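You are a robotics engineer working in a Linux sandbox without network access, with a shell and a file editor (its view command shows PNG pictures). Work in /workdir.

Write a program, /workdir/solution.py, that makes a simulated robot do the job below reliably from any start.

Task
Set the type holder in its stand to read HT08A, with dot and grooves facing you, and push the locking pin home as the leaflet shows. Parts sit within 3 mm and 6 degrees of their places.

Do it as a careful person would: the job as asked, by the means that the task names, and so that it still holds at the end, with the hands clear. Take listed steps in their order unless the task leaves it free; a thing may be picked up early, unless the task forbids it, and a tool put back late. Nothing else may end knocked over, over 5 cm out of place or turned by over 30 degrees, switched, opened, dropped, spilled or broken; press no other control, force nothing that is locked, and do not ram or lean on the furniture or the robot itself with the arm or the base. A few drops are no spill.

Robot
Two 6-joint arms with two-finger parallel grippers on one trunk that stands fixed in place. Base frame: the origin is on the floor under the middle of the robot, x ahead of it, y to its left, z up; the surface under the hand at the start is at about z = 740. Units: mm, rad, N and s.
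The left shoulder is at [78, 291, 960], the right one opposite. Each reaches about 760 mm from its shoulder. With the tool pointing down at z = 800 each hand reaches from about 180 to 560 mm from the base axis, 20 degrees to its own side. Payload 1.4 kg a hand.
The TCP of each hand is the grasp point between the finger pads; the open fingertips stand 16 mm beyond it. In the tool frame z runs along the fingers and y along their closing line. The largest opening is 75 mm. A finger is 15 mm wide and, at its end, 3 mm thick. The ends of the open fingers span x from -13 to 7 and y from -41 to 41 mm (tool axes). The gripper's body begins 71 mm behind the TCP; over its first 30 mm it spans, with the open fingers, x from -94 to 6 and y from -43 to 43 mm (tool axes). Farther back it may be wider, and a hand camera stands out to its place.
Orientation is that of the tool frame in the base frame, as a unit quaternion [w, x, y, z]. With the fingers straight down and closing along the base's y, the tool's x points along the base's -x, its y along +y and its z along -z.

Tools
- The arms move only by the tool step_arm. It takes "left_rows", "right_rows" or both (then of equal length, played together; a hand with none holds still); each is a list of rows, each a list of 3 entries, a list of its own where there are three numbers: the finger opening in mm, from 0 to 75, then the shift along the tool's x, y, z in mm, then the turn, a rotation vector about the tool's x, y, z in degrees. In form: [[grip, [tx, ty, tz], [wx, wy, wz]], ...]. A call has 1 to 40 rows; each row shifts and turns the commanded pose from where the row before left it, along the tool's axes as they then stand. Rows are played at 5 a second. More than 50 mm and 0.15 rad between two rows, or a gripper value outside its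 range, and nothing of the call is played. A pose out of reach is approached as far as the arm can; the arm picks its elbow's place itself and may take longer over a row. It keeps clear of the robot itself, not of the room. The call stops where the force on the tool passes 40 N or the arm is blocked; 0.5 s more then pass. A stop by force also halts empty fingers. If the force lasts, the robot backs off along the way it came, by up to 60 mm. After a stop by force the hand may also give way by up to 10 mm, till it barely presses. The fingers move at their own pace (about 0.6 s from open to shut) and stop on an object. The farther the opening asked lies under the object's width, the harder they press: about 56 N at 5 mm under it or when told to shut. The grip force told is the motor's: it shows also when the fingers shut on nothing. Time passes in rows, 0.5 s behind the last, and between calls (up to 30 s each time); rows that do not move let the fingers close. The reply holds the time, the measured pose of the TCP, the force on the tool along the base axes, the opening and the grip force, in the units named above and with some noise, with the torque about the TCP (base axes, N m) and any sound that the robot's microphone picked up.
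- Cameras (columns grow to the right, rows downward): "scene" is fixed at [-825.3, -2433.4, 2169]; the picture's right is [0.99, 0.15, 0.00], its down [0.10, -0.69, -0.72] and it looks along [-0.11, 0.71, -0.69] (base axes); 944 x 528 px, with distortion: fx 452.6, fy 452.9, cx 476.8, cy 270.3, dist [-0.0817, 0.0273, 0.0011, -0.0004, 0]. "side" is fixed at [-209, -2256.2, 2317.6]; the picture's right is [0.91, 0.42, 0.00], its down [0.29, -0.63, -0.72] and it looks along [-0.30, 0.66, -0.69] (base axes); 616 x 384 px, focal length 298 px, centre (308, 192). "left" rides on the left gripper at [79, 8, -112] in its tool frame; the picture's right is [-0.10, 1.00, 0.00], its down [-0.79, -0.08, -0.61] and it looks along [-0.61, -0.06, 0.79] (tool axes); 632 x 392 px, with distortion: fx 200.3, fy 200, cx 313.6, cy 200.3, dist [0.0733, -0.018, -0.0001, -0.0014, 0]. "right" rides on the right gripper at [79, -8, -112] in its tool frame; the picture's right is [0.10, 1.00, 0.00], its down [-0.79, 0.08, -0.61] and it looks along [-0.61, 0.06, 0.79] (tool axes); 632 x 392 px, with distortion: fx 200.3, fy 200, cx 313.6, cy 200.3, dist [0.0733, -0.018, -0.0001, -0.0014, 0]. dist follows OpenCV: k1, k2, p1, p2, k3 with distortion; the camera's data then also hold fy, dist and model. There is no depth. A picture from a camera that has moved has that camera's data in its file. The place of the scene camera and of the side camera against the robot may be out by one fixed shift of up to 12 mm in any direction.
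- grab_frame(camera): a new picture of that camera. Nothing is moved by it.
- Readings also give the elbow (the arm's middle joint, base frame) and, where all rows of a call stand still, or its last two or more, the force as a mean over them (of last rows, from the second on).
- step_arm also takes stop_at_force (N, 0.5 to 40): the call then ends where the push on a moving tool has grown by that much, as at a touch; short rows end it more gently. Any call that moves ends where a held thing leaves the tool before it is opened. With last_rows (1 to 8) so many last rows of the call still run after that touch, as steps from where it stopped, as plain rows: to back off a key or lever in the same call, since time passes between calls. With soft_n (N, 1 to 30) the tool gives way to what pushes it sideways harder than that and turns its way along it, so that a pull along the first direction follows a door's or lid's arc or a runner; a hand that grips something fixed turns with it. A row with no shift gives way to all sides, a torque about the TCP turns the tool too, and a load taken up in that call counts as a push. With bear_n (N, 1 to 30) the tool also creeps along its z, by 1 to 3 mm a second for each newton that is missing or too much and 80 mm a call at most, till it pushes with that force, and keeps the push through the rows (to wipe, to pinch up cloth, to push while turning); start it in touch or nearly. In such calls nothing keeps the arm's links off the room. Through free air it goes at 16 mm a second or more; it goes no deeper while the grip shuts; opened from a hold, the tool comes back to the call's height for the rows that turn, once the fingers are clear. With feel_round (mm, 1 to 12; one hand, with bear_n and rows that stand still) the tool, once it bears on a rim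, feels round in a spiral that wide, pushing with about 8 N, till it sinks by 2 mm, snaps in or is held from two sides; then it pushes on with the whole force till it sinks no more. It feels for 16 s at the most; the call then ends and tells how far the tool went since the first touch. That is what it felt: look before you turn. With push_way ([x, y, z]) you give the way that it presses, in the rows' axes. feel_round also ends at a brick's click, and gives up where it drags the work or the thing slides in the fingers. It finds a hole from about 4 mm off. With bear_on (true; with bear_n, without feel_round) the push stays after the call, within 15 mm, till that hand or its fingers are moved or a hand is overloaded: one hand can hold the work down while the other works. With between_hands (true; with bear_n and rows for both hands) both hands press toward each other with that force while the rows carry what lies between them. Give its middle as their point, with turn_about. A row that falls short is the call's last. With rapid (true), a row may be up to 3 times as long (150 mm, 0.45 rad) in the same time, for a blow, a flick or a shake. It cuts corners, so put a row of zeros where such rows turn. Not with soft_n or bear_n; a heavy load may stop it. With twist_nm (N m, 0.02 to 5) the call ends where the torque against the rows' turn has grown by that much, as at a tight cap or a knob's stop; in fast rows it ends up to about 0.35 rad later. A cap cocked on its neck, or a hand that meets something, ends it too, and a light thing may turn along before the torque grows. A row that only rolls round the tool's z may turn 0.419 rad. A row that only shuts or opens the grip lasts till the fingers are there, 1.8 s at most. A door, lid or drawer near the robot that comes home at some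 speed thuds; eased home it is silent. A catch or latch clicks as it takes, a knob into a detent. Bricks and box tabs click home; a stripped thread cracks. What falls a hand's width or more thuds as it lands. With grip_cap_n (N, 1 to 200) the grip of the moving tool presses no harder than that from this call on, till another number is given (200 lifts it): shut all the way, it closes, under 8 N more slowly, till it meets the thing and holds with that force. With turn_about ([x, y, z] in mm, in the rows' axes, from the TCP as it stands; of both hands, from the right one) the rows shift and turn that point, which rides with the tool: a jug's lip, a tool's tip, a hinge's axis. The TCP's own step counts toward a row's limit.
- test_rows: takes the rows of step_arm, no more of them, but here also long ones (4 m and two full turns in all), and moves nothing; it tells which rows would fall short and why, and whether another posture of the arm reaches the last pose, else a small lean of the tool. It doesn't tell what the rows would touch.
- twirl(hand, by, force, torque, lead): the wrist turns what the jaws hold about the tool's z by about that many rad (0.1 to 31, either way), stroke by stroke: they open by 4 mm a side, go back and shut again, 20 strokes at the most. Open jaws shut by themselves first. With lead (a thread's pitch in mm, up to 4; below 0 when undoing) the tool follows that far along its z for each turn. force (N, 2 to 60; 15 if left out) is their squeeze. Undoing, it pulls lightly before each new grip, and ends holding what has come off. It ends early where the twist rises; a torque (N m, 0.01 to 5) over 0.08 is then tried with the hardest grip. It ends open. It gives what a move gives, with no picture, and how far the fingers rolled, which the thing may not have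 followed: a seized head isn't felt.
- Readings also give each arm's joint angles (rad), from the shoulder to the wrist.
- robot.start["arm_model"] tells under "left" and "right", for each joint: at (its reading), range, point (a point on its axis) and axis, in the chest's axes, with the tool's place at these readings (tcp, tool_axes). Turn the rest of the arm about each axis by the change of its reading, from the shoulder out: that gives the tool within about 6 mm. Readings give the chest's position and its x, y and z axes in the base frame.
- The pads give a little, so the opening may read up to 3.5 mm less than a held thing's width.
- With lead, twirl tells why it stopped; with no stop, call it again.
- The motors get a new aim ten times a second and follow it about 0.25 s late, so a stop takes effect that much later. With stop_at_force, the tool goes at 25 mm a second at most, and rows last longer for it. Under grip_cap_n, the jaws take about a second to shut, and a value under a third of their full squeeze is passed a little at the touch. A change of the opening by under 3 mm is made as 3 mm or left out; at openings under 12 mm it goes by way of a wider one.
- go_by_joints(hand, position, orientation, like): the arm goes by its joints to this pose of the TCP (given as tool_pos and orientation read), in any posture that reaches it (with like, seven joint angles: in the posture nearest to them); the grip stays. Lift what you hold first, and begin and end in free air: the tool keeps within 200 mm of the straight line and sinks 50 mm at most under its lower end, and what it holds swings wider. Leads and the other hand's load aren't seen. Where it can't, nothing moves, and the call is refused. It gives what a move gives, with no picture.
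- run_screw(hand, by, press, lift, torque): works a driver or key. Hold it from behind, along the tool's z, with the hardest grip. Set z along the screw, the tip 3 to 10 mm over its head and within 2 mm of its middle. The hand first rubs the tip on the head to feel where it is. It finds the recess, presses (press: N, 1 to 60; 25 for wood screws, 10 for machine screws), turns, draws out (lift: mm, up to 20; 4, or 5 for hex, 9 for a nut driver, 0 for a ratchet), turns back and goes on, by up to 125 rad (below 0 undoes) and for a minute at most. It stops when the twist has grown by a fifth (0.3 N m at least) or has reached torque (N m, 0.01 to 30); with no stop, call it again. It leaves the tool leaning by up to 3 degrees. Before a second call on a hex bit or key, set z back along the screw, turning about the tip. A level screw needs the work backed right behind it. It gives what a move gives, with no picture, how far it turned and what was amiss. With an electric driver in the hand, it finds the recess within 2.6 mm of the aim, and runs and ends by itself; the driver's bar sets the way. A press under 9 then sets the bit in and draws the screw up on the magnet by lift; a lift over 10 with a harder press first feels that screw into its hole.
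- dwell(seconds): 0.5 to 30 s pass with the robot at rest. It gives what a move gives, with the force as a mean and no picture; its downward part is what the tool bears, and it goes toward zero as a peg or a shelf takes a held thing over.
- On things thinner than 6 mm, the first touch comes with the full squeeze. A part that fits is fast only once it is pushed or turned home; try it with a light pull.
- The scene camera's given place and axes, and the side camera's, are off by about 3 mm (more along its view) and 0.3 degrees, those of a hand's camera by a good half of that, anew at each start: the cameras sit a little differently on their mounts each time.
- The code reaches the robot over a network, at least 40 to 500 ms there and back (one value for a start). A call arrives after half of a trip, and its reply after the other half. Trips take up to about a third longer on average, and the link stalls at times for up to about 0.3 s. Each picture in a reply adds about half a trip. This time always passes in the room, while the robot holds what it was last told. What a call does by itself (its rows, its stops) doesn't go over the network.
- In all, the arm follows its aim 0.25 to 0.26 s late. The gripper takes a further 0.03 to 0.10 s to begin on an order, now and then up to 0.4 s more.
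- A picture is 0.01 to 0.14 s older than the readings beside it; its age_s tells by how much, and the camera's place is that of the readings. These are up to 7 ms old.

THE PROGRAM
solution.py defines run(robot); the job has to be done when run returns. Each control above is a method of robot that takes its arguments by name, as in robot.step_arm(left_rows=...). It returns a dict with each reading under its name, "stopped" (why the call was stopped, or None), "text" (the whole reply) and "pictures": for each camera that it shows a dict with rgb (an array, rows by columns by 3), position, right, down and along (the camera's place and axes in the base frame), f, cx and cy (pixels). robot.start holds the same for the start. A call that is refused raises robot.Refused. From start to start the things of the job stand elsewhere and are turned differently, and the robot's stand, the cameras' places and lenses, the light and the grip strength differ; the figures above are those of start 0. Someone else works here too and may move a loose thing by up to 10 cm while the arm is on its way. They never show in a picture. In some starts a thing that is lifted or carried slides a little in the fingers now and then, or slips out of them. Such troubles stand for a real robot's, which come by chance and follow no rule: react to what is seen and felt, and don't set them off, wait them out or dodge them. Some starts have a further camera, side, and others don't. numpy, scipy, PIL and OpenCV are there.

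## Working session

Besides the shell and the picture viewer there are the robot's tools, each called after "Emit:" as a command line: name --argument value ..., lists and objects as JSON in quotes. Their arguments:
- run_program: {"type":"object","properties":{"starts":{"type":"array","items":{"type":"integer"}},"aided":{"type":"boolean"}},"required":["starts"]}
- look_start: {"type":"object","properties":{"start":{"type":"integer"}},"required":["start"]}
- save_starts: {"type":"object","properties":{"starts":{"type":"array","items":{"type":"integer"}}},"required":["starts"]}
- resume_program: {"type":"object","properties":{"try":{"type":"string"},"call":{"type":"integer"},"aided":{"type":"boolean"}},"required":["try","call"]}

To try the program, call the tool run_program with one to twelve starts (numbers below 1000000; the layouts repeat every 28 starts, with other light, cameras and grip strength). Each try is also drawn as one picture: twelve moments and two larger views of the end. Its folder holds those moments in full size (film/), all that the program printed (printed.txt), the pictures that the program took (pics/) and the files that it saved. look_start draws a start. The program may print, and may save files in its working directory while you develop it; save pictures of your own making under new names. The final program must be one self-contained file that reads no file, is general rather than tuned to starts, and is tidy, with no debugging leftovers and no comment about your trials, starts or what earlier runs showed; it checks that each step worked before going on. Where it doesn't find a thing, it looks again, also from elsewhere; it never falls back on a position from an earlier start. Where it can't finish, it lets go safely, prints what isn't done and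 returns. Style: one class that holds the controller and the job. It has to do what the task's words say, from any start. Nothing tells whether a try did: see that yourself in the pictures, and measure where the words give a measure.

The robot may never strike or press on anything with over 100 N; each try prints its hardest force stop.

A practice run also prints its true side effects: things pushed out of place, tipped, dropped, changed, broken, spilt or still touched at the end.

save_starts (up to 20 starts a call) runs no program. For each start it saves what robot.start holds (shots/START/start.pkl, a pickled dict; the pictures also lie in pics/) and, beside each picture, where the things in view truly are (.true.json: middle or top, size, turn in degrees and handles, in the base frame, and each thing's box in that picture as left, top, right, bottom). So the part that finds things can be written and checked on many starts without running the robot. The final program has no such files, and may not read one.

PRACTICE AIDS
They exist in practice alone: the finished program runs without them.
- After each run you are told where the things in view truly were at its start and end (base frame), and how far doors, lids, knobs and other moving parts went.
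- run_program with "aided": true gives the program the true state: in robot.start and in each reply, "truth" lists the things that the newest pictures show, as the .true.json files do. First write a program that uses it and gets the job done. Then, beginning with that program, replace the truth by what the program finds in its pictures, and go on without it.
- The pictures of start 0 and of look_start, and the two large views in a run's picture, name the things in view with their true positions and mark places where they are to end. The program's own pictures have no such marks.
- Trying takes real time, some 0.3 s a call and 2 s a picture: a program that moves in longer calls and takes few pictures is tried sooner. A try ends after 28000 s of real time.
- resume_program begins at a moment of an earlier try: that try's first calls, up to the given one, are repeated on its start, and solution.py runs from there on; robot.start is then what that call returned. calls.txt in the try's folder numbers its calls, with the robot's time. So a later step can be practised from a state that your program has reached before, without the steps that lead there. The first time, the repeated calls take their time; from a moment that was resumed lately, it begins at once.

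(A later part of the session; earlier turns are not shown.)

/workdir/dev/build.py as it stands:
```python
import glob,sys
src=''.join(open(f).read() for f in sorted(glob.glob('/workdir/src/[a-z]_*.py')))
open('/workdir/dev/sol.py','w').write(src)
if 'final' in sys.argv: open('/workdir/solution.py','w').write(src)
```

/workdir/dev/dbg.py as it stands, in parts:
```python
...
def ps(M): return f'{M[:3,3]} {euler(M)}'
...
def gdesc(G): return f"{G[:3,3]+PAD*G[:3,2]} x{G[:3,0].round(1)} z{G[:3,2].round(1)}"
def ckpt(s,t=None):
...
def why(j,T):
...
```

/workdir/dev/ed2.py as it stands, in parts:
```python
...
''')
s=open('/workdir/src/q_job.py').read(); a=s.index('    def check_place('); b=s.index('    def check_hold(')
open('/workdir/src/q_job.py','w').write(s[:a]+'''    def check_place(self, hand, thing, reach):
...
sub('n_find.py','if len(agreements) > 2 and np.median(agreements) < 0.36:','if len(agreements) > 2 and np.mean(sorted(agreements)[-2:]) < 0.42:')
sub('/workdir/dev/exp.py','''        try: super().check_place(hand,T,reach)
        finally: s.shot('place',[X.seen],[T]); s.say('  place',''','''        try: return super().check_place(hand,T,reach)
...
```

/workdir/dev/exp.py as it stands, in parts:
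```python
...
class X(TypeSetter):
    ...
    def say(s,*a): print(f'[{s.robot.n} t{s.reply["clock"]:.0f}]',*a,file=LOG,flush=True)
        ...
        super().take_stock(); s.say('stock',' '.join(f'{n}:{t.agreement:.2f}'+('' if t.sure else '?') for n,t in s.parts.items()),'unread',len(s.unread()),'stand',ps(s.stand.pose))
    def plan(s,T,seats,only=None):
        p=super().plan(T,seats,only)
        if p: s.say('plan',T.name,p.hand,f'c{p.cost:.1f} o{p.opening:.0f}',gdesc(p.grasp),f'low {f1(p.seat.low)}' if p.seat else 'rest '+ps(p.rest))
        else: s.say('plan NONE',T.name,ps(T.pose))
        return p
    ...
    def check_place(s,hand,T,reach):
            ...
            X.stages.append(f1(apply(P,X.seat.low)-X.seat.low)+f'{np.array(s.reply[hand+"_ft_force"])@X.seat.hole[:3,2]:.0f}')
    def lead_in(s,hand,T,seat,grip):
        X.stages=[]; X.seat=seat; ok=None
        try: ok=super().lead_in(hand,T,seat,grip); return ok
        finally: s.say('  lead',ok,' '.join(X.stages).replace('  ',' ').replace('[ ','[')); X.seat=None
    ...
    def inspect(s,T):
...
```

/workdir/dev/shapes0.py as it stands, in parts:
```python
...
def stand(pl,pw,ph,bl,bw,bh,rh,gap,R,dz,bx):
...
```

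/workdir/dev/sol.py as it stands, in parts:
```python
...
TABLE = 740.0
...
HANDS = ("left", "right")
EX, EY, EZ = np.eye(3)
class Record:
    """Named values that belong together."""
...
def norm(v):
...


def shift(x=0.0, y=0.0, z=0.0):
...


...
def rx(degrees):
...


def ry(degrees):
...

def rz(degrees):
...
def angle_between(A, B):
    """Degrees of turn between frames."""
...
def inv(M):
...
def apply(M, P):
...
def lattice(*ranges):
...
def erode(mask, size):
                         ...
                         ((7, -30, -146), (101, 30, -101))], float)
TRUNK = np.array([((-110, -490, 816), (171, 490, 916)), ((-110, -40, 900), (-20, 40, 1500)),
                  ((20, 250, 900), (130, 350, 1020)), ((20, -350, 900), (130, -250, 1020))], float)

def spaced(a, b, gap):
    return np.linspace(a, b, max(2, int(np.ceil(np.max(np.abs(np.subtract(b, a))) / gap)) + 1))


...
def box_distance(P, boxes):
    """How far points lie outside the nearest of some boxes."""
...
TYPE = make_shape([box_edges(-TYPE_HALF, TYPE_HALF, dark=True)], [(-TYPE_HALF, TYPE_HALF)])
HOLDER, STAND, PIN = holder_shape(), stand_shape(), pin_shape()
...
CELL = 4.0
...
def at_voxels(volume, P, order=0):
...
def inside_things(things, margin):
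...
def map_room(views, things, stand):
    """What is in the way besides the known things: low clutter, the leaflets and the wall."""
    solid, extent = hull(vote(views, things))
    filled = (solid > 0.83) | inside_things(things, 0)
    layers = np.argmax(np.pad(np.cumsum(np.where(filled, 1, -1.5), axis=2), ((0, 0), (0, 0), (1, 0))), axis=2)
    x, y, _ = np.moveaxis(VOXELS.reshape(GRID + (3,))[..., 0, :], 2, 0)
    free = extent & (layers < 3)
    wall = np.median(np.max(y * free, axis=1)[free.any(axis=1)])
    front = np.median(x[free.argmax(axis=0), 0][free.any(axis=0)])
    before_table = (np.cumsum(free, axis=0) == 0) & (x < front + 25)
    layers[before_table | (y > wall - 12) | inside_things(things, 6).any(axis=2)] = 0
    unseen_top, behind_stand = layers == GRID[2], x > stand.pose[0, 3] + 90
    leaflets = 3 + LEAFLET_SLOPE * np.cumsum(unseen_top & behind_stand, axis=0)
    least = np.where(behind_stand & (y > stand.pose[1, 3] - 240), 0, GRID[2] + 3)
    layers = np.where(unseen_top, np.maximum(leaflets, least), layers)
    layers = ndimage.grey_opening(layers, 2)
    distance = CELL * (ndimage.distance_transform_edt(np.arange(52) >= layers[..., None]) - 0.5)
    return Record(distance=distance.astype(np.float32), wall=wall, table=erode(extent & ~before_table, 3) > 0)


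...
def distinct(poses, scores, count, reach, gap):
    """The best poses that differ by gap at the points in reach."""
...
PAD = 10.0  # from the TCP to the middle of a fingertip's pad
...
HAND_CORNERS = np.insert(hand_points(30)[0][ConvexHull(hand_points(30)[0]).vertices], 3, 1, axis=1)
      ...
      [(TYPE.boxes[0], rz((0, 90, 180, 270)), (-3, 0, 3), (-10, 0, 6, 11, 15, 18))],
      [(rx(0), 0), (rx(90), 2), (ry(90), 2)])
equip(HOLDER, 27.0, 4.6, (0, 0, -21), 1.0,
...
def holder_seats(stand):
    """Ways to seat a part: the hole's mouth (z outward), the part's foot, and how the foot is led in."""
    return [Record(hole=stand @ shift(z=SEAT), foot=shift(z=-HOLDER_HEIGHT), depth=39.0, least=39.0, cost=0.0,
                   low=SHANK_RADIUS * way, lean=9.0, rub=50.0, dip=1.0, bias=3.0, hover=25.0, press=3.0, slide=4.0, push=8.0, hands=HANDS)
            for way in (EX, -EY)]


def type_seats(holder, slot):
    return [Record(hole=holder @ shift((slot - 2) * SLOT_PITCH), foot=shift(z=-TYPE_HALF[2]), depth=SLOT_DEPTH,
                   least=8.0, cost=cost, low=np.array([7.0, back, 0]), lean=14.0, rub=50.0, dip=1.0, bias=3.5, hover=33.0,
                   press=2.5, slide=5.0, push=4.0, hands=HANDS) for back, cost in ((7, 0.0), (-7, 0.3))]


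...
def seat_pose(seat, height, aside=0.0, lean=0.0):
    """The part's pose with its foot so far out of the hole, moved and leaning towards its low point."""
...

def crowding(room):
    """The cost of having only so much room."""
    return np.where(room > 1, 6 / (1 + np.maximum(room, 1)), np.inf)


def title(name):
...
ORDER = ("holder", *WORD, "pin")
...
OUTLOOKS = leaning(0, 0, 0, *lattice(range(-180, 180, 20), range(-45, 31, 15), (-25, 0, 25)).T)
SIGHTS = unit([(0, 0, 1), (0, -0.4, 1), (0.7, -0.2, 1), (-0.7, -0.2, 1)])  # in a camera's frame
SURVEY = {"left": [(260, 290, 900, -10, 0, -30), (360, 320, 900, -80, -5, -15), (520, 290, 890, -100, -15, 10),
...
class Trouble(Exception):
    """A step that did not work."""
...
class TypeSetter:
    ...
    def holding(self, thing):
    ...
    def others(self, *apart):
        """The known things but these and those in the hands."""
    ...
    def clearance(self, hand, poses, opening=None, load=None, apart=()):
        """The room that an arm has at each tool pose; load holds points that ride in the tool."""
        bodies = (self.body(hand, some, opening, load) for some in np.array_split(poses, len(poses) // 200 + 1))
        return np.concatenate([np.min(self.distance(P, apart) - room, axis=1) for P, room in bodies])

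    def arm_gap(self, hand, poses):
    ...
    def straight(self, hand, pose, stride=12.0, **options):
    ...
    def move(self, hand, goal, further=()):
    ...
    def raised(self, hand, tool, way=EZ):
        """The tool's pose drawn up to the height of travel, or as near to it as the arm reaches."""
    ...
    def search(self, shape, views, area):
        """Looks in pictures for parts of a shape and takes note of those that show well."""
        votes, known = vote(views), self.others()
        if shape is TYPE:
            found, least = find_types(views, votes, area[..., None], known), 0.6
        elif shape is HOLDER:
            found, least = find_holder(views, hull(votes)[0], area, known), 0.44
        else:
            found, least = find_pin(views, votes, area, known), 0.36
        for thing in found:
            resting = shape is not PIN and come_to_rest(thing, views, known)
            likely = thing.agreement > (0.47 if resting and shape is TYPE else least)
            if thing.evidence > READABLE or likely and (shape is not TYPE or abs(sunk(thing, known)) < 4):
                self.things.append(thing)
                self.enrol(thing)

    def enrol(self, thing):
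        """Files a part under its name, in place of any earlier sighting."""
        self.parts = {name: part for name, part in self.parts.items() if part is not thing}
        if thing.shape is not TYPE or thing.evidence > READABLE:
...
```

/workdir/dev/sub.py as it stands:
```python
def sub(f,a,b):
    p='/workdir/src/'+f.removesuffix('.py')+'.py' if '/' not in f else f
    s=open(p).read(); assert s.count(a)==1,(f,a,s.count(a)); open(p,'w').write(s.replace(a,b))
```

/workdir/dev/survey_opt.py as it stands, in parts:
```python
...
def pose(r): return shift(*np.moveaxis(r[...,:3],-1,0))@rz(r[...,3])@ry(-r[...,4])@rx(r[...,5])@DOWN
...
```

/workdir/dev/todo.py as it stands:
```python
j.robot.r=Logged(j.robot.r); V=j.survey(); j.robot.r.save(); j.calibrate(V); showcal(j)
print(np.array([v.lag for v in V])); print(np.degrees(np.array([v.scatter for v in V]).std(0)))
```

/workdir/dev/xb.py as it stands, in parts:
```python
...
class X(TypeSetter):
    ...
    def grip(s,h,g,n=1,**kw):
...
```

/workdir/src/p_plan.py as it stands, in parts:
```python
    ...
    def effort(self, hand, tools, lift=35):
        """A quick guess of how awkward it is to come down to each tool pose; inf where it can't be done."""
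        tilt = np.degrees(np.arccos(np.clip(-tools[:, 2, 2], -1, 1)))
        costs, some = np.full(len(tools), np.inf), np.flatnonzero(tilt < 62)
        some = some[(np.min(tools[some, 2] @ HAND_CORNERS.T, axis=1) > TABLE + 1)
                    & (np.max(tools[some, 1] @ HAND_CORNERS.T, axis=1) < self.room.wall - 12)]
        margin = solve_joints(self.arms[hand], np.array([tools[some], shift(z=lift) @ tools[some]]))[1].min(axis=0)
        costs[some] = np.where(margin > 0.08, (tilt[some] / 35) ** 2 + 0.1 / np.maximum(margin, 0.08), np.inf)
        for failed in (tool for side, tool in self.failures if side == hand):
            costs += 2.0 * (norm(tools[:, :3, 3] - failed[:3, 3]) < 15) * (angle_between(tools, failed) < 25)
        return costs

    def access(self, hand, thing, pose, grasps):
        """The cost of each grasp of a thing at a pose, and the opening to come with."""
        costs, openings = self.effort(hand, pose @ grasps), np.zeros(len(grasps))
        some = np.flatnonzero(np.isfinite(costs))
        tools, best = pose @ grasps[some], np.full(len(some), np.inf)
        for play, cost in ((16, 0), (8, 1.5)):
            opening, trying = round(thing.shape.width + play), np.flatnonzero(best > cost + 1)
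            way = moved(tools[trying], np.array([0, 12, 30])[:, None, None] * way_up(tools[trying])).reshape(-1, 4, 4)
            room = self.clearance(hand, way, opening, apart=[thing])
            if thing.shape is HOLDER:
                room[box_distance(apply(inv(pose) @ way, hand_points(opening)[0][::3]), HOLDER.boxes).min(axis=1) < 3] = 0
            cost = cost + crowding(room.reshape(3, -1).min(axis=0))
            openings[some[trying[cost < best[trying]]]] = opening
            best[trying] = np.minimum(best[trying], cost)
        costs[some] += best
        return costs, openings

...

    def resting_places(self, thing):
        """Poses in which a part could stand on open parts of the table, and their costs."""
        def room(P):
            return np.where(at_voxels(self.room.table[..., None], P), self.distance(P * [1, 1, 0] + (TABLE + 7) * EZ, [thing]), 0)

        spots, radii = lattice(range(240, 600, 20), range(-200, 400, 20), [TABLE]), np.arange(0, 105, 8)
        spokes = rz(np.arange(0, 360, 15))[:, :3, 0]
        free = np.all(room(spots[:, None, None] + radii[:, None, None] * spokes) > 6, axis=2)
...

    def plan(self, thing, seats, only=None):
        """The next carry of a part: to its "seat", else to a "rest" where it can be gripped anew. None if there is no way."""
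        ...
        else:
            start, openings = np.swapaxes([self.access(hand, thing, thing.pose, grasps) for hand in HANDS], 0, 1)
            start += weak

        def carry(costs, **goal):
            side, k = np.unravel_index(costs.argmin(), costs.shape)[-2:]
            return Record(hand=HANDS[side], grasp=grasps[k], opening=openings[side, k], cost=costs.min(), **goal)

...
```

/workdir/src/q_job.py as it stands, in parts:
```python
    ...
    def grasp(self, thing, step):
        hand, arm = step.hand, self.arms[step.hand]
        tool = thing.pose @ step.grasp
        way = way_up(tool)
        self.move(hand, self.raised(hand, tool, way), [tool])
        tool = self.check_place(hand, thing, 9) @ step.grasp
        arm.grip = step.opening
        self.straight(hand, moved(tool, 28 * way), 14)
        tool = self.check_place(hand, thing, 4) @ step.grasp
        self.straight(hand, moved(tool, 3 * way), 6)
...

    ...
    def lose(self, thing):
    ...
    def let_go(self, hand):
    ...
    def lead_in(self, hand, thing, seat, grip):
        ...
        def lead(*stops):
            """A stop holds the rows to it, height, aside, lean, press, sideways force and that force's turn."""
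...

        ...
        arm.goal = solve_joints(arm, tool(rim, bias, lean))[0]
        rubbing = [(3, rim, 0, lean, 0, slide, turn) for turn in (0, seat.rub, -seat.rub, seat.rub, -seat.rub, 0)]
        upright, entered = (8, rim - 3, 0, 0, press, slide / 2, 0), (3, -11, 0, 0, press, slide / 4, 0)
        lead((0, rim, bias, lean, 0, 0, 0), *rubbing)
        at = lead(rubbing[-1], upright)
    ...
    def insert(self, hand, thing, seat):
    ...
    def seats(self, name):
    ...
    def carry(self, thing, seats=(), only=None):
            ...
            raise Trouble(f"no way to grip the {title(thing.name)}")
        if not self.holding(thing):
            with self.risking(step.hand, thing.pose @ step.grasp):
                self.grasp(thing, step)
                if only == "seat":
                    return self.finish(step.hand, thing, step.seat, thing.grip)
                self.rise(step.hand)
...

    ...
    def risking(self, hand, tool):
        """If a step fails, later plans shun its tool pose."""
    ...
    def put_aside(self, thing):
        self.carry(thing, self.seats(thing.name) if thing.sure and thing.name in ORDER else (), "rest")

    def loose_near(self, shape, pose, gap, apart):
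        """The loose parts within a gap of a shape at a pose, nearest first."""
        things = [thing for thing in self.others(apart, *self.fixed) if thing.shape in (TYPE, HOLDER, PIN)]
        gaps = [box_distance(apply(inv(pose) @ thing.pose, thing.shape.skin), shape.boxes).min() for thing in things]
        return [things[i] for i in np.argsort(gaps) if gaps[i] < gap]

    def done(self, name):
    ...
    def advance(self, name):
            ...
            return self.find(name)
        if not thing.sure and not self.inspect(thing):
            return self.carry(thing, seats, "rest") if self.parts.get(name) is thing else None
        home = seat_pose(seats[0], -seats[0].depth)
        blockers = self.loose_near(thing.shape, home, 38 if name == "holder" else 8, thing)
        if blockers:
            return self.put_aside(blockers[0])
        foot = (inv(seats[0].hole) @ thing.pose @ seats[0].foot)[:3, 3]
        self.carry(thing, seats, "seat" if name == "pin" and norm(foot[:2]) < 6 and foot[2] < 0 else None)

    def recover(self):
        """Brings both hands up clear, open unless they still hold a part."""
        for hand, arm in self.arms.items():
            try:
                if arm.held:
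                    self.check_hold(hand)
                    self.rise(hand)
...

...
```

```bash
cd /workdir && python3 - <<'EOF' && python3 dev/build.py && echo ok
import sys; sys.path.insert(0,'dev')
from sub import sub
# trunk guard
sub('c_hand',"TRUNK = np.array([((-110, -490, 816), (171, 490, 916)),","TRUNK = np.array([((-110, -490, 830), (150, 490, 902)),")
sub('c_hand',"\n\ndef spaced(","""# The robot's own guard keeps about these balls on the hand (centre, radius) out of this box.
GUARD_BALLS = np.array([(-41, 0, -83, 82), (-29, 0, -38, 71), (67, 0, -125, 36)], float)
GUARD_BOX = np.array([((-110, -490, 799), (150, 490, 860))], float)


def spaced(""")
sub('m_ctrl',"""        return np.concatenate([np.min(self.distance(P, apart) - room, axis=1) for P, room in bodies])
""","""        guard = np.min(box_distance(apply(poses, GUARD_BALLS[:, :3]), GUARD_BOX) - GUARD_BALLS[:, 3], axis=1)
        return np.minimum(np.concatenate([np.min(self.distance(P, apart) - room, axis=1) for P, room in bodies]), guard)
""")
# room clearing
sub('e_room',"""    layers[before_table | (y > wall - 12) | inside_things(things, 6).any(axis=2)] = 0
""","""    layers[before_table | (y > wall - 12) | inside_things(things, 6).any(axis=2)] = 0
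""")
sub('e_room',"""    layers = ndimage.grey_opening(layers, 2)
    distance = CELL * (ndimage.distance_transform_edt(np.arange(52) >= layers[..., None]) - 0.5)
    return Record(distance=distance.astype(np.float32), wall=wall, table=erode(extent & ~before_table, 3) > 0)
""","""    return clear_room(Record(layers=layers, wall=wall, table=erode(extent & ~before_table, 3) > 0), ())


def clear_room(room, things):
    \"\"\"Takes out of the map what has turned out to be these things.\"\"\"
    room.layers = ndimage.grey_opening(room.layers * ~inside_things(things, 8).any(axis=2), 2)
    distance = CELL * (ndimage.distance_transform_edt(np.arange(52) >= room.layers[..., None]) - 0.5)
    room.distance = distance.astype(np.float32)
    return room
""")
sub('n_find',"""                self.things.append(thing)
                self.enrol(thing)

    def enrol""","""                self.things.append(thing)
                self.enrol(thing)
        if self.room:
            clear_room(self.room, [thing for thing in found if thing in self.things and thing.sure])

    def enrol""")
# rests
sub('g_hold',"[(rx(0), 0), (rx(90), 2), (ry(90), 2)])","[(rx(0), 0), (rx(90), 2), (rx(-90), 2), (ry(90), 2), (ry(-90), 2)])")
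sub('g_hold',"\n\ndef crowding(","""

def askew(tools, degrees):
    \"\"\"Tool poses turned about the vertical through their pads; closing fingers turn a loose part along.\"\"\"
    pads = shift(*np.moveaxis(tools[..., :3, 3] + PAD * tools[..., :3, 2], -1, 0))
    return pads @ rz(degrees) @ inv(pads) @ tools


def crowding(""")
sub('g_hold',"lean=9.0, rub=50.0, dip=1.0, bias=3.0","lean=13.0, rub=50.0, dip=1.0, keep=0.0, bias=4.0")
sub('g_hold',"lean=14.0, rub=50.0, dip=1.0, bias=3.5","lean=14.0, rub=50.0, dip=1.0, keep=0.0, bias=4.2")
sub('q_job',"(3, rim, 0, lean, 0, slide, turn)","(3, rim, 0, lean, seat.keep, slide, turn)")
sub('q_job',"lead((0, rim, bias, lean, 0, 0, 0), *rubbing)","lead((0, rim, bias, lean, seat.keep, 0, 0), *rubbing)")
sub('p_plan',"""        for failed in (tool for side, tool in self.failures if side == hand):
            costs += 2.0 * (norm(tools[:, :3, 3] - failed[:3, 3]) < 15) * (angle_between(tools, failed) < 25)
        return costs
""","""        failures = sum((norm(tools[:, :3, 3] - failed[:3, 3]) < 15) & (angle_between(tools, failed) < 25)
                       for side, failed in self.failures if side == hand)
        return costs + 2.0 * failures
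""")
sub('p_plan',"def access(self, hand, thing, pose, grasps):","def access(self, hand, thing, pose, grasps, skew=0):")
sub('p_plan',"""        costs, openings = self.effort(hand, pose @ grasps), np.zeros(len(grasps))
        some = np.flatnonzero(np.isfinite(costs))
        tools, best = pose @ grasps[some], np.full(len(some), np.inf)
        for play, cost in ((16, 0), (8, 1.5)):
            opening, trying = round(thing.shape.width + play), np""","""        tools = askew(pose @ grasps, skew)
        costs, openings = self.effort(hand, tools), np.zeros(len(grasps))
        some = np.flatnonzero(np.isfinite(costs))
        tools, best = tools[some], np.full(len(some), np.inf)
        for play, cost in ((16, 0), (8, 1.5)):
            opening, trying = round(thing.shape.width + play + 0.7 * abs(skew)), np""")
s=open('src/p_plan.py').read()
a=s.index("    def resting_places"); b=s.index("    def plan(")
s=s[:a]+'''    def table_room(self, P, thing):
        """How far the spots under points are from the table's rim and from all that stands on it but the thing."""
        return at_voxels(self.room.table[..., None], P) * self.distance(P * [1, 1, 0] + (TABLE + 7) * EZ, [thing])

    def open_places(self, thing):
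        """Frames on open parts of the table, and the cost of taking a part to each."""
        spots, radii = lattice(range(240, 600, 20), range(-200, 400, 20), [TABLE]), np.arange(0, 105, 8)
        free = np.all(self.table_room(spots[:, None, None] + radii[:, None, None] * SPOKES, thing) > 6, axis=2)
        free = radii[np.cumprod(free, axis=1).sum(axis=1) - 1] * free[:, 0]
        to_stand = norm(spots - self.stand.pose[:3, 3])
        costs = (120 / (free + 1.0) + norm(spots - thing.pose[:3, 3]) / 400 + to_stand / 600
                 + 9 * (free < min(thing.shape.reach, 30) + 10) + 9 * (to_stand < 110))
        places = distinct(shift(*spots.T), -costs, 10, np.zeros((1, 3)), 60)
        return places, costs[cKDTree(spots).query(places[:, :3, 3])[1]]

    def resting_places(self, thing):
        """Poses in which a part could stand on open parts of the table, and their costs."""
        rests = [(place @ rz(yaw) @ rest, near + cost * (1 if thing.sure else 5))
                 for place, near in zip(*self.open_places(thing)) if near < 9
                 for rest, cost in thing.shape.rests for yaw in range(0, 360, 45)]
        poses, costs = np.array([pose for pose, _ in rests]).reshape(-1, 4, 4), np.array([cost for _, cost in rests])
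        P = apply(poses, thing.shape.skin[::4])
        fits = np.all(self.table_room(P[:, :, None] + 14 * SPOKES[::4], thing) > 6, axis=(1, 2))
        return poses[fits], costs[fits]

'''+s[b:]
open('src/p_plan.py','w').write(s)
sub('m_ctrl',"SIGHTS =","SPOKES = rz(np.arange(0, 360, 15))[:, :3, 0]\nSIGHTS =")
sub('p_plan',"def plan(self, thing, seats, only=None):","def plan(self, thing, seats, only, skew):")
sub('p_plan',"self.access(hand, thing, thing.pose, grasps) for hand in HANDS], 0, 1)\n            start += weak\n","self.access(hand, thing, thing.pose, grasps, skew) for hand in HANDS], 0, 1)\n            start += weak + abs(skew) / 8\n        if not np.isfinite(start).any():\n            return None\n")
sub('p_plan',"opening=openings[side, k], cost","opening=openings[side, k], skew=skew, cost")
sub('q_job',"tool = thing.pose @ step.grasp\n","tool = askew(thing.pose @ step.grasp, step.skew)\n")
sub('q_job',"tool = self.check_place(hand, thing, 9) @ step.grasp","tool = askew(self.check_place(hand, thing, 9) @ step.grasp, step.skew)")
sub('q_job',"tool = self.check_place(hand, thing, 4) @ step.grasp","tool = askew(self.check_place(hand, thing, 4) @ step.grasp, step.skew)")
sub('q_job',"    def lead_in(",'''    def lay_down(self, hand):
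        """Lays what a hand holds on an open place, however it sits in the grip."""
        thing, load = self.arms[hand].held, self.load(hand)
        places, prices = self.open_places(thing)
        tools = (places[:, None] @ OUTLOOKS).reshape(-1, 4, 4)
        tools = shift(z=TABLE + 2 - apply(tools, np.vstack([HAND_CORNERS[:, :3], load]))[..., 2].min(axis=1)) @ tools
        heights = apply(tools @ thing.grip, [thing.shape.centre])[:, 0, 2]
        costs = self.effort(hand, tools) + heights / 3 + np.repeat(prices, len(OUTLOOKS))
        some = np.argsort(costs)[:300]
        tool = tools[some[np.argmin(costs[some] + crowding(self.clearance(hand, tools[some], load=load)))]]
        with self.risking(hand, tool):
            self.move(hand, self.raised(hand, tool), [tool])
            self.straight(hand, tool, 5)
            self.let_go(hand)
        self.lose(thing)

    def lead_in(''')
s=open('src/q_job.py').read()
a=s.index("    def carry("); b=s.index("        if not self.holding(thing):\n            with")
s=s[:a]+'''    def best_plan(self, thing, seats, only):
        """The plan for a part; one with a skew grip if there is none, or if grips have failed here."""
        step, bearer = self.plan(thing, seats, only, 0), self.holding(thing)
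        failures = sum(norm(tool[:3, 3] - thing.pose[:3, 3]) < thing.shape.reach + 15 for _, tool in self.failures)
        if bearer or only == "seat" or step and failures < 2:
            return step
        steps = [step] + [self.plan(thing, seats, only, skew) for skew in (20, -20, 40, -40)]
        return min(filter(None, steps), key=lambda step: step.cost, default=None)

    def carry(self, thing, seats, only=None):
        """One carry of a part: to its seat or to an open place, as the plan has it. Gives whether there was a way."""
        step = self.best_plan(thing, seats, only)
        if step is None and self.holding(thing):
            self.lay_down(self.holding(thing))
            return True
        step = step or seats and only != "seat" and self.best_plan(thing, (), "rest")
        if step:
            self.perform(thing, step, only == "seat")
        return bool(step)

    def perform(self, thing, step, entered):
'''+s[b:]
open('src/q_job.py','w').write(s)
sub('q_job',"with self.risking(step.hand, thing.pose @ step.grasp):","with self.risking(step.hand, askew(thing.pose @ step.grasp, step.skew)):")
sub('q_job','''                if only == "seat":
                    return self.finish''','''                if entered:
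                    return self.finish''')
sub('q_job',"        self.carry(thing, self.seats(thing.name) if","        return self.carry(thing, self.seats(thing.name) if")
sub('q_job','''    def loose_near(self, shape, pose, gap, apart):
        """The loose parts within a gap of a shape at a pose, nearest first."""
        things = [thing for thing in self.others(apart, *self.fixed) if thing.shape in (TYPE, HOLDER, PIN)]
        gaps = [box_distance(apply(inv(pose) @ thing.pose, thing.shape.skin), shape.boxes).min() for thing in things]
        return [things[i] for i in np.argsort(gaps) if gaps[i] < gap]
''','''    def make_room(self, part, boxes, pose, gap):
        """Puts aside the nearest other loose part of the job within a gap of some boxes; gives whether there was one."""
        things = [thing for thing in self.others(part, *self.fixed) if thing.name in ORDER]
        gaps = [box_distance(apply(inv(pose) @ thing.pose, thing.shape.skin), boxes).min() for thing in things]
        return any(self.put_aside(things[i]) for i in np.argsort(gaps) if gaps[i] < gap)
''')
s=open('src/q_job.py').read()
a=s.index("        if not thing.sure and not self.inspect(thing):"); b=s.index("    def recover(")
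s=s[:a]+'''        if not thing.sure and not self.inspect(thing):
            if self.parts.get(name) is not thing:
                return None
            only = "rest"
        else:
            boxes, gap = (HOLDER.hiding, 38) if name == "holder" else (thing.shape.boxes, 8)
            if self.make_room(thing, boxes, seat_pose(seats[0], -seats[0].depth), gap):
                return None
            foot = (inv(seats[0].hole) @ thing.pose @ seats[0].foot)[:3, 3]
            only = "seat" if name == "pin" and norm(foot[:2]) < 6 and foot[2] < 0 else None
        if not self.carry(thing, seats, only) and not self.make_room(thing, thing.shape.boxes, thing.pose, 90):
            self.lose(thing)
            raise Trouble(f"no way to grip the {title(name)}")

'''+s[b:]
open('src/q_job.py','w').write(s)
sub('dev/exp.py',"""def plan(s,T,seats,only=None):
        p=super().plan(T,seats,only)
        if p: s.say('plan',T.name,p.hand,f'c{p.cost:.1f} o{p.opening:.0f}'""","""def lay_down(s,h): s.say('!! lay_down'); super().lay_down(h)
    def best_plan(s,T,seats,only=None):
        p=super().best_plan(T,seats,only)
        if p: s.say('plan',T.name,p.hand,f'c{p.cost:.1f} o{p.opening:.0f}'+(f' SKEW{p.skew}' if p.skew else '')""")
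EOF
cd dev; cat > tmp1.py <<'EOF'
from dbg import *
for s,t,n in ((7,None,'H'),(14,1236.9,'8'),(6,None,'H')):
    j=ckpt(s,t); T=j.parts[n]; print(s); why(j,T)
    for sk in (0,20,-20,40,-40):
        t=time.time(); p=j.plan(T,j.seats(n),None,sk); print(sk,p and (p.hand,round(p.cost,1),p.opening,gdesc(p.grasp),p.seat or ps(p.rest)),round(time.time()-t,1))
EOF
python3 tmp1.py | sed 's/  */ /g;s/\[ /[/g;s/\. / /g' | cut -c1-220
```

```text
ok
7
left effort 32 best room 6.2 at [489.96 163.96 743.22] room only 7.3 access 12
right effort 0
0 ('left', np.float64(32.7), np.float64(30.0), '[-0 -3 15.] x[0 0.2 1 ] z[0 1 -0.2]', '[500 380 747.] [-90 0 90.]') 1.3
20 ('left', np.float64(37.5), np.float64(36.0), '[-0 -3 6.] x[0 0.3 0.9] z[0 0.9 -0.3]', '[500 380 747.] [-90 0 90.]') 1.3
-20 ('left', np.float64(35.8), np.float64(44.0), '[-0 -3 0.] x[0 0.3 0.9] z[0 0.9 -0.3]', '[500 380 747.] [-90 0 90.]') 1.2
40 ('left', np.float64(42.0), np.float64(50.0), '[-0 -3 0.] x[0 0.5 0.9] z[0 0.9 -0.5]', '[500 380 747.] [-90 0 90.]') 1.1
-40 ('left', np.float64(42.7), np.float64(50.0), '[-0 -3 0.] x[0 0.5 0.9] z[0 0.9 -0.5]', '[500 380 747.] [-90 0 90.]') 1.1
14
left effort 16 best room -6.8 at [474.21 72.38 831.96] room only 4.5 access 0
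right effort 0
0 None 0.0
20 None 0.1
-20 ('left', np.float64(29.9), np.float64(44.0), '[-3 0 0.] x[0.5 -0 0.9] z[0.9 -0 -0.5]', '[400 360 747.] [90 90 0.]') 3.1
40 None 0.1
-40 None 4.2
6
left effort 471 best room 6.2 at [158.52 3.39 912.06] room only 37.6 access 12
right effort 453 best room 9.5 at [291.98 -61.02 781.22] room only 37.6 access 21
0 ('left', np.float64(15.9), np.float64(30.0), '[0 0 18.] x[-0.9 0 0.3] z[-0.3 0 -0.9]', '[300 300 761.5] [0 0 -90.]') 3.9
20 ('right', np.float64(13.0), np.float64(44.0), '[-0 -3 15.] x[-0 -0.6 -0.8] z[0 0.8 -0.6]', <sol.Record object at 0x7fa171b17450>) 3.7
-20 ('left', np.float64(18.2), np.float64(44.0), '[0 0 18.] x[-0.9 0 0.3] z[-0.3 0 -0.9]', '[300 300 761.5] [0 0 -90.]') 3.8
40 ('left', np.float64(20.5), np.float64(58.0), '[0 0 15.] x[0 0.9 0.3] z[0 0.3 -0.9]', '[300 300 761.5] [0 0 0.]') 3.8
-40 ('left', np.float64(20.2), np.float64(58.0), '[-3 0 15.] x[-0.9 0 0.3] z[-0.3 0 -0.9]', '[300 300 761.5] [0 0 -90.]') 3.9
```

```bash
cd /workdir; ls; ls dev src; echo 'j.work()' > dev/todo.py; python3 dev/build.py; cat solution.py; wc -l src/*.py
```

```text
L
S
dev
mont.py
pics
runs
shots
solution.py
src
start0
summ.py
dev:
__pycache__
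ba0.py
base.py
build.py
cal.py
ck
dbg.py
ed.py
ed2.py
edge.py
err11.pkl
exp.py
ins.py
kin.py
leads.py
loader.py
mem.py
par11.pkl
plot.py
rect.py
shapes0.py
shots.py
show.py
sol.py
sub.py
survey_opt.py
t5.py
t6.py
t7.py
t8.py
tmp1.py
tmp2.py
tmp3.py
tmp4.py
tmp5.py
todo.py
trunk.pkl
vis0.py
xb.py
xi.py

src:
a_geom.py
b_cam.py
c_hand.py
d_shape.py
e_room.py
f_read.py
g_hold.py
m_ctrl.py
n_find.py
p_plan.py
q_job.py
import sys
sys.path.insert(0,'/workdir/dev')
from exp import run
   204 src/a_geom.py
   218 src/b_cam.py
   130 src/c_hand.py
   287 src/d_shape.py
   284 src/e_room.py
   160 src/f_read.py
    96 src/g_hold.py
   302 src/m_ctrl.py
   162 src/n_find.py
   113 src/p_plan.py
   393 src/q_job.py
  2349 total
```

Emit:
run_program --starts '[6,7,8,14]'

```text
start 6: the program ran to its end; ended at 235 s after 96 calls; force stops 0; side effects: type holder is still touched; picture: runs/060_start6/film.png
truly, at the start (base frame, mm): type holder middle [499.0, 287.0, 773.0], turned -123.0 degrees; figure eight type middle [327.0, -25.0, 761.0], turned -159.0 degrees; letter a type middle [433.0, 144.0, 747.0], turned -177.0 degrees; letter h type middle [201.0, -5.0, 761.0], turned 40.0 degrees; figure zero type middle [380.0, -48.0, 761.0], turned 103.0 degrees; letter t type middle [520.0, -16.0, 761.0], turned 25.0 degrees; locking pin middle [369.0, 150.0, 745.0], turned 78.0 degrees; large collet middle [265.0, -395.0, 760.0], turned -90.0 degrees; letter v type middle [267.0, 169.0, 767.0], turned -90.0 degrees; small collet middle [265.0, -330.0, 760.0], turned -90.0 degrees; letter m type middle [313.0, 123.0, 767.0], turned -90.0 degrees; knurled nut middle [270.0, -475.0, 752.0], turned -90.0 degrees; chuck body middle [355.0, -268.0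, 779.0], turned -90.0 degrees; medium collet middle [265.0, -265.0, 760.0], turned -90.0 degrees; letter x type middle [267.0, 77.0, 767.0], turned -90.0 degrees; type block middle [290.0, 100.0, 748.0], turned -90.0 degrees
truly, at the end (base frame, mm): type holder middle [416.0, 51.0, 844.0], turned -89.0 degrees; figure eight type middle [327.0, -25.0, 761.0], turned -159.0 degrees; letter a type middle [433.0, 144.0, 747.0], turned -177.0 degrees; letter h type middle [201.0, -5.0, 761.0], turned 40.0 degrees; figure zero type middle [380.0, -48.0, 761.0], turned 103.0 degrees; letter t type middle [520.0, -16.0, 761.0], turned 25.0 degrees; locking pin middle [369.0, 150.0, 745.0], turned 78.0 degrees; pin rest middle [300.0, -95.0, 752.0], turned -90.0 degrees; letter m type middle [313.0, 123.0, 767.0], turned -90.0 degrees; medium collet middle [265.0, -265.0, 760.0], turned -90.0 degrees; letter x type middle [267.0, 77.0, 767.0], turned -90.0 degrees; type block middle [290.0, 100.0, 748.0], turned -90.0 degrees; chuck body middle [355.0, -268.0, 779.0], turned -90.0 degrees; letter v type middle [267.0, 169.0, 767.0], turned -90.0 degrees; small collet middle [265.0, -330.0, 760.0], turned -90.0 degrees; chuck body middle [425.0, -268.0, 779.0], turned -90.0 degrees

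start 7: the program ran to its end; ended at 269 s after 122 calls; force stops 0; side effects: type holder is still touched; picture: runs/060_start7/film.png
truly, at the start (base frame, mm): type holder middle [494.0, 80.0, 758.0], turned 48.0 degrees; figure eight type middle [521.0, 254.0, 761.0], turned 82.0 degrees; letter a type middle [508.0, 294.0, 761.0], turned -108.0 degrees; letter h type middle [510.0, 181.0, 747.0], turned 88.0 degrees; figure zero type middle [346.0, 123.0, 761.0], turned 161.0 degrees; letter t type middle [366.0, 315.0, 761.0], turned 8.0 degrees; locking pin middle [372.0, 11.0, 745.0], turned -72.0 degrees; letter v type middle [416.0, 270.0, 767.0], turned -91.0 degrees; letter x type middle [415.0, 178.0, 767.0], turned -94.0 degrees; letter m type middle [462.0, 223.0, 767.0], turned -91.0 degrees; type block middle [438.0, 201.0, 748.0], turned -91.0 degrees; medium collet middle [415.0, -165.0, 760.0], turned -90.0 degrees; pin rest middle [450.0, 5.0, 752.0], turned -90.0 degrees; small collet middle [415.0, -230.0, 760.0], turned -90.0 degrees; chuck body middle [505.0, -168.0, 779.0], turned -90.0 degrees; large collet middle [415.0, -295.0, 760.0], turned -90.0 degrees
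truly, at the end (base frame, mm): type holder middle [563.0, 152.0, 844.0], turned -90.0 degrees; figure eight type middle [521.0, 254.0, 761.0], turned 82.0 degrees; letter a type middle [508.0, 294.0, 761.0], turned -108.0 degrees; letter h type middle [510.0, 181.0, 747.0], turned 88.0 degrees; figure zero type middle [346.0, 123.0, 761.0], turned 161.0 degrees; letter t type middle [366.0, 315.0, 761.0], turned 8.0 degrees; locking pin middle [372.0, 11.0, 745.0], turned -72.0 degrees; pin rest middle [442.0, -3.0, 752.0], turned -85.0 degrees; chuck body middle [575.0, -168.0, 779.0], turned -90.0 degrees; letter m type middle [462.0, 224.0, 767.0], turned -91.0 degrees; chuck body middle [505.0, -168.0, 779.0], turned -90.0 degrees; chuck block middle [575.0, -168.0, 755.0], turned -90.0 degrees; letter x type middle [415.0, 178.0, 767.0], turned -94.0 degrees; type block middle [438.0, 201.0, 748.0], turned -91.0 degrees; chuck body middle [645.0, -168.0, 779.0], turned -90.0 degrees; holder block middle [600.0, 300.0, 759.0], turned -90.0 degrees

start 8: the program ran to its end; ended at 228 s after 112 calls; force stops 0; side effects: type holder is still touched; picture: runs/060_start8/film.png
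truly, at the start (base frame, mm): type holder middle [492.0, 332.0, 773.0], turned 169.0 degrees; figure eight type middle [583.0, 167.0, 747.0], turned -179.0 degrees; letter a type middle [485.0, -152.0, 761.0], turned -39.0 degrees; letter h type middle [466.0, -38.0, 761.0], turned -68.0 degrees; figure zero type middle [605.0, 185.0, 761.0], turned -119.0 degrees; letter t type middle [511.0, 162.0, 769.0], turned -125.0 degrees; locking pin middle [395.0, 71.0, 759.0], turned 80.0 degrees; large collet middle [365.0, -345.0, 760.0], turned -90.0 degrees; knurled nut middle [370.0, -425.0, 752.0], turned -90.0 degrees; letter v type middle [383.0, 226.0, 767.0], turned -99.0 degrees; small collet middle [365.0, -280.0, 760.0], turned -90.0 degrees; letter x type middle [368.0, 135.0, 767.0], turned -99.0 degrees; letter m type middle [421.0, 173.0, 767.0], turned -99.0 degrees; type block middle [395.0, 154.0, 748.0], turned -99.0 degrees; medium collet middle [365.0, -215.0, 760.0], turned -90.0 degrees; chuck body middle [455.0, -218.0, 779.0], turned -90.0 degrees
truly, at the end (base frame, mm): type holder middle [512.0, 102.0, 846.0], turned -90.0 degrees; figure eight type middle [583.0, 167.0, 747.0], turned -179.0 degrees; letter a type middle [485.0, -152.0, 761.0], turned -39.0 degrees; letter h type middle [466.0, -38.0, 761.0], turned -68.0 degrees; figure zero type middle [605.0, 185.0, 761.0], turned -119.0 degrees; letter t type middle [375.0, 363.0, 761.0], turned 91.0 degrees; locking pin middle [395.0, 71.0, 759.0], turned 80.0 degrees; pin rest middle [400.0, -45.0, 752.0], turned -90.0 degrees; letter x type middle [368.0, 135.0, 767.0], turned -99.0 degrees; letter m type middle [421.0, 173.0, 767.0], turned -99.0 degrees; type block middle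 [395.0, 154.0, 748.0], turned -99.0 degrees; holder block middle [550.0, 250.0, 759.0], turned -90.0 degrees; letter v type middle [383.0, 226.0, 767.0], turned -99.0 degrees; medium collet middle [365.0, -215.0, 760.0], turned -90.0 degrees; chuck body middle [455.0, -218.0, 779.0], turned -90.0 degrees; leaflet middle [792.0, 149.0, 873.0], turned -100.0 degrees

start 14: the program ran to its end; ended at 239 s after 118 calls; force stops 0; side effects: type holder is still touched; picture: runs/060_start14/film.png
truly, at the start (base frame, mm): type holder middle [551.0, 281.0, 773.0], turned -112.0 degrees; figure eight type middle [572.0, 180.0, 761.0], turned -5.0 degrees; letter a type middle [399.0, 73.0, 758.0], turned 57.0 degrees; letter h type middle [460.0, 277.0, 761.0], turned 95.0 degrees; figure zero type middle [467.0, -35.0, 747.0], turned 81.0 degrees; letter t type middle [547.0, 66.0, 761.0], turned 34.0 degrees; locking pin middle [252.0, 151.0, 745.0], turned -47.0 degrees; letter x type middle [317.0, 77.0, 767.0], turned -90.0 degrees; letter v type middle [317.0, 169.0, 767.0], turned -90.0 degrees; pin rest middle [350.0, -95.0, 752.0], turned -90.0 degrees; type block middle [340.0, 100.0, 748.0], turned -90.0 degrees; letter m type middle [363.0, 123.0, 767.0], turned -90.0 degrees; holder block middle [500.0, 200.0, 759.0], turned -90.0 degrees; medium collet middle [315.0, -265.0, 760.0], turned -90.0 degrees; chuck body middle [405.0, -268.0, 779.0], turned -90.0 degrees; chuck body middle [475.0, -268.0, 779.0], turned -90.0 degrees
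truly, at the end (base frame, mm): type holder middle [462.0, 51.0, 844.0], turned -90.0 degrees; figure eight type middle [572.0, 180.0, 761.0], turned -5.0 degrees; letter a type middle [399.0, 73.0, 758.0], turned 57.0 degrees; letter h type middle [460.0, 277.0, 761.0], turned 95.0 degrees; figure zero type middle [467.0, -35.0, 747.0], turned 81.0 degrees; letter t type middle [547.0, 66.0, 761.0], turned 34.0 degrees; locking pin middle [252.0, 151.0, 745.0], turned -47.0 degrees; pin rest middle [350.0, -95.0, 752.0], turned -90.0 degrees; medium collet middle [315.0, -265.0, 760.0], turned -90.0 degrees; chuck body middle [405.0, -268.0, 779.0], turned -90.0 degrees; letter m type middle [363.0, 123.0, 767.0], turned -90.0 degrees; letter x type middle [317.0, 77.0, 767.0], turned -90.0 degrees; chuck body middle [475.0, -268.0, 779.0], turned -90.0 degrees; type block middle [340.0, 100.0, 748.0], turned -90.0 degrees; chuck block middle [475.0, -268.0, 755.0], turned -90.0 degrees; holder block middle [500.0, 200.0, 759.0], turned -90.0 degrees
```

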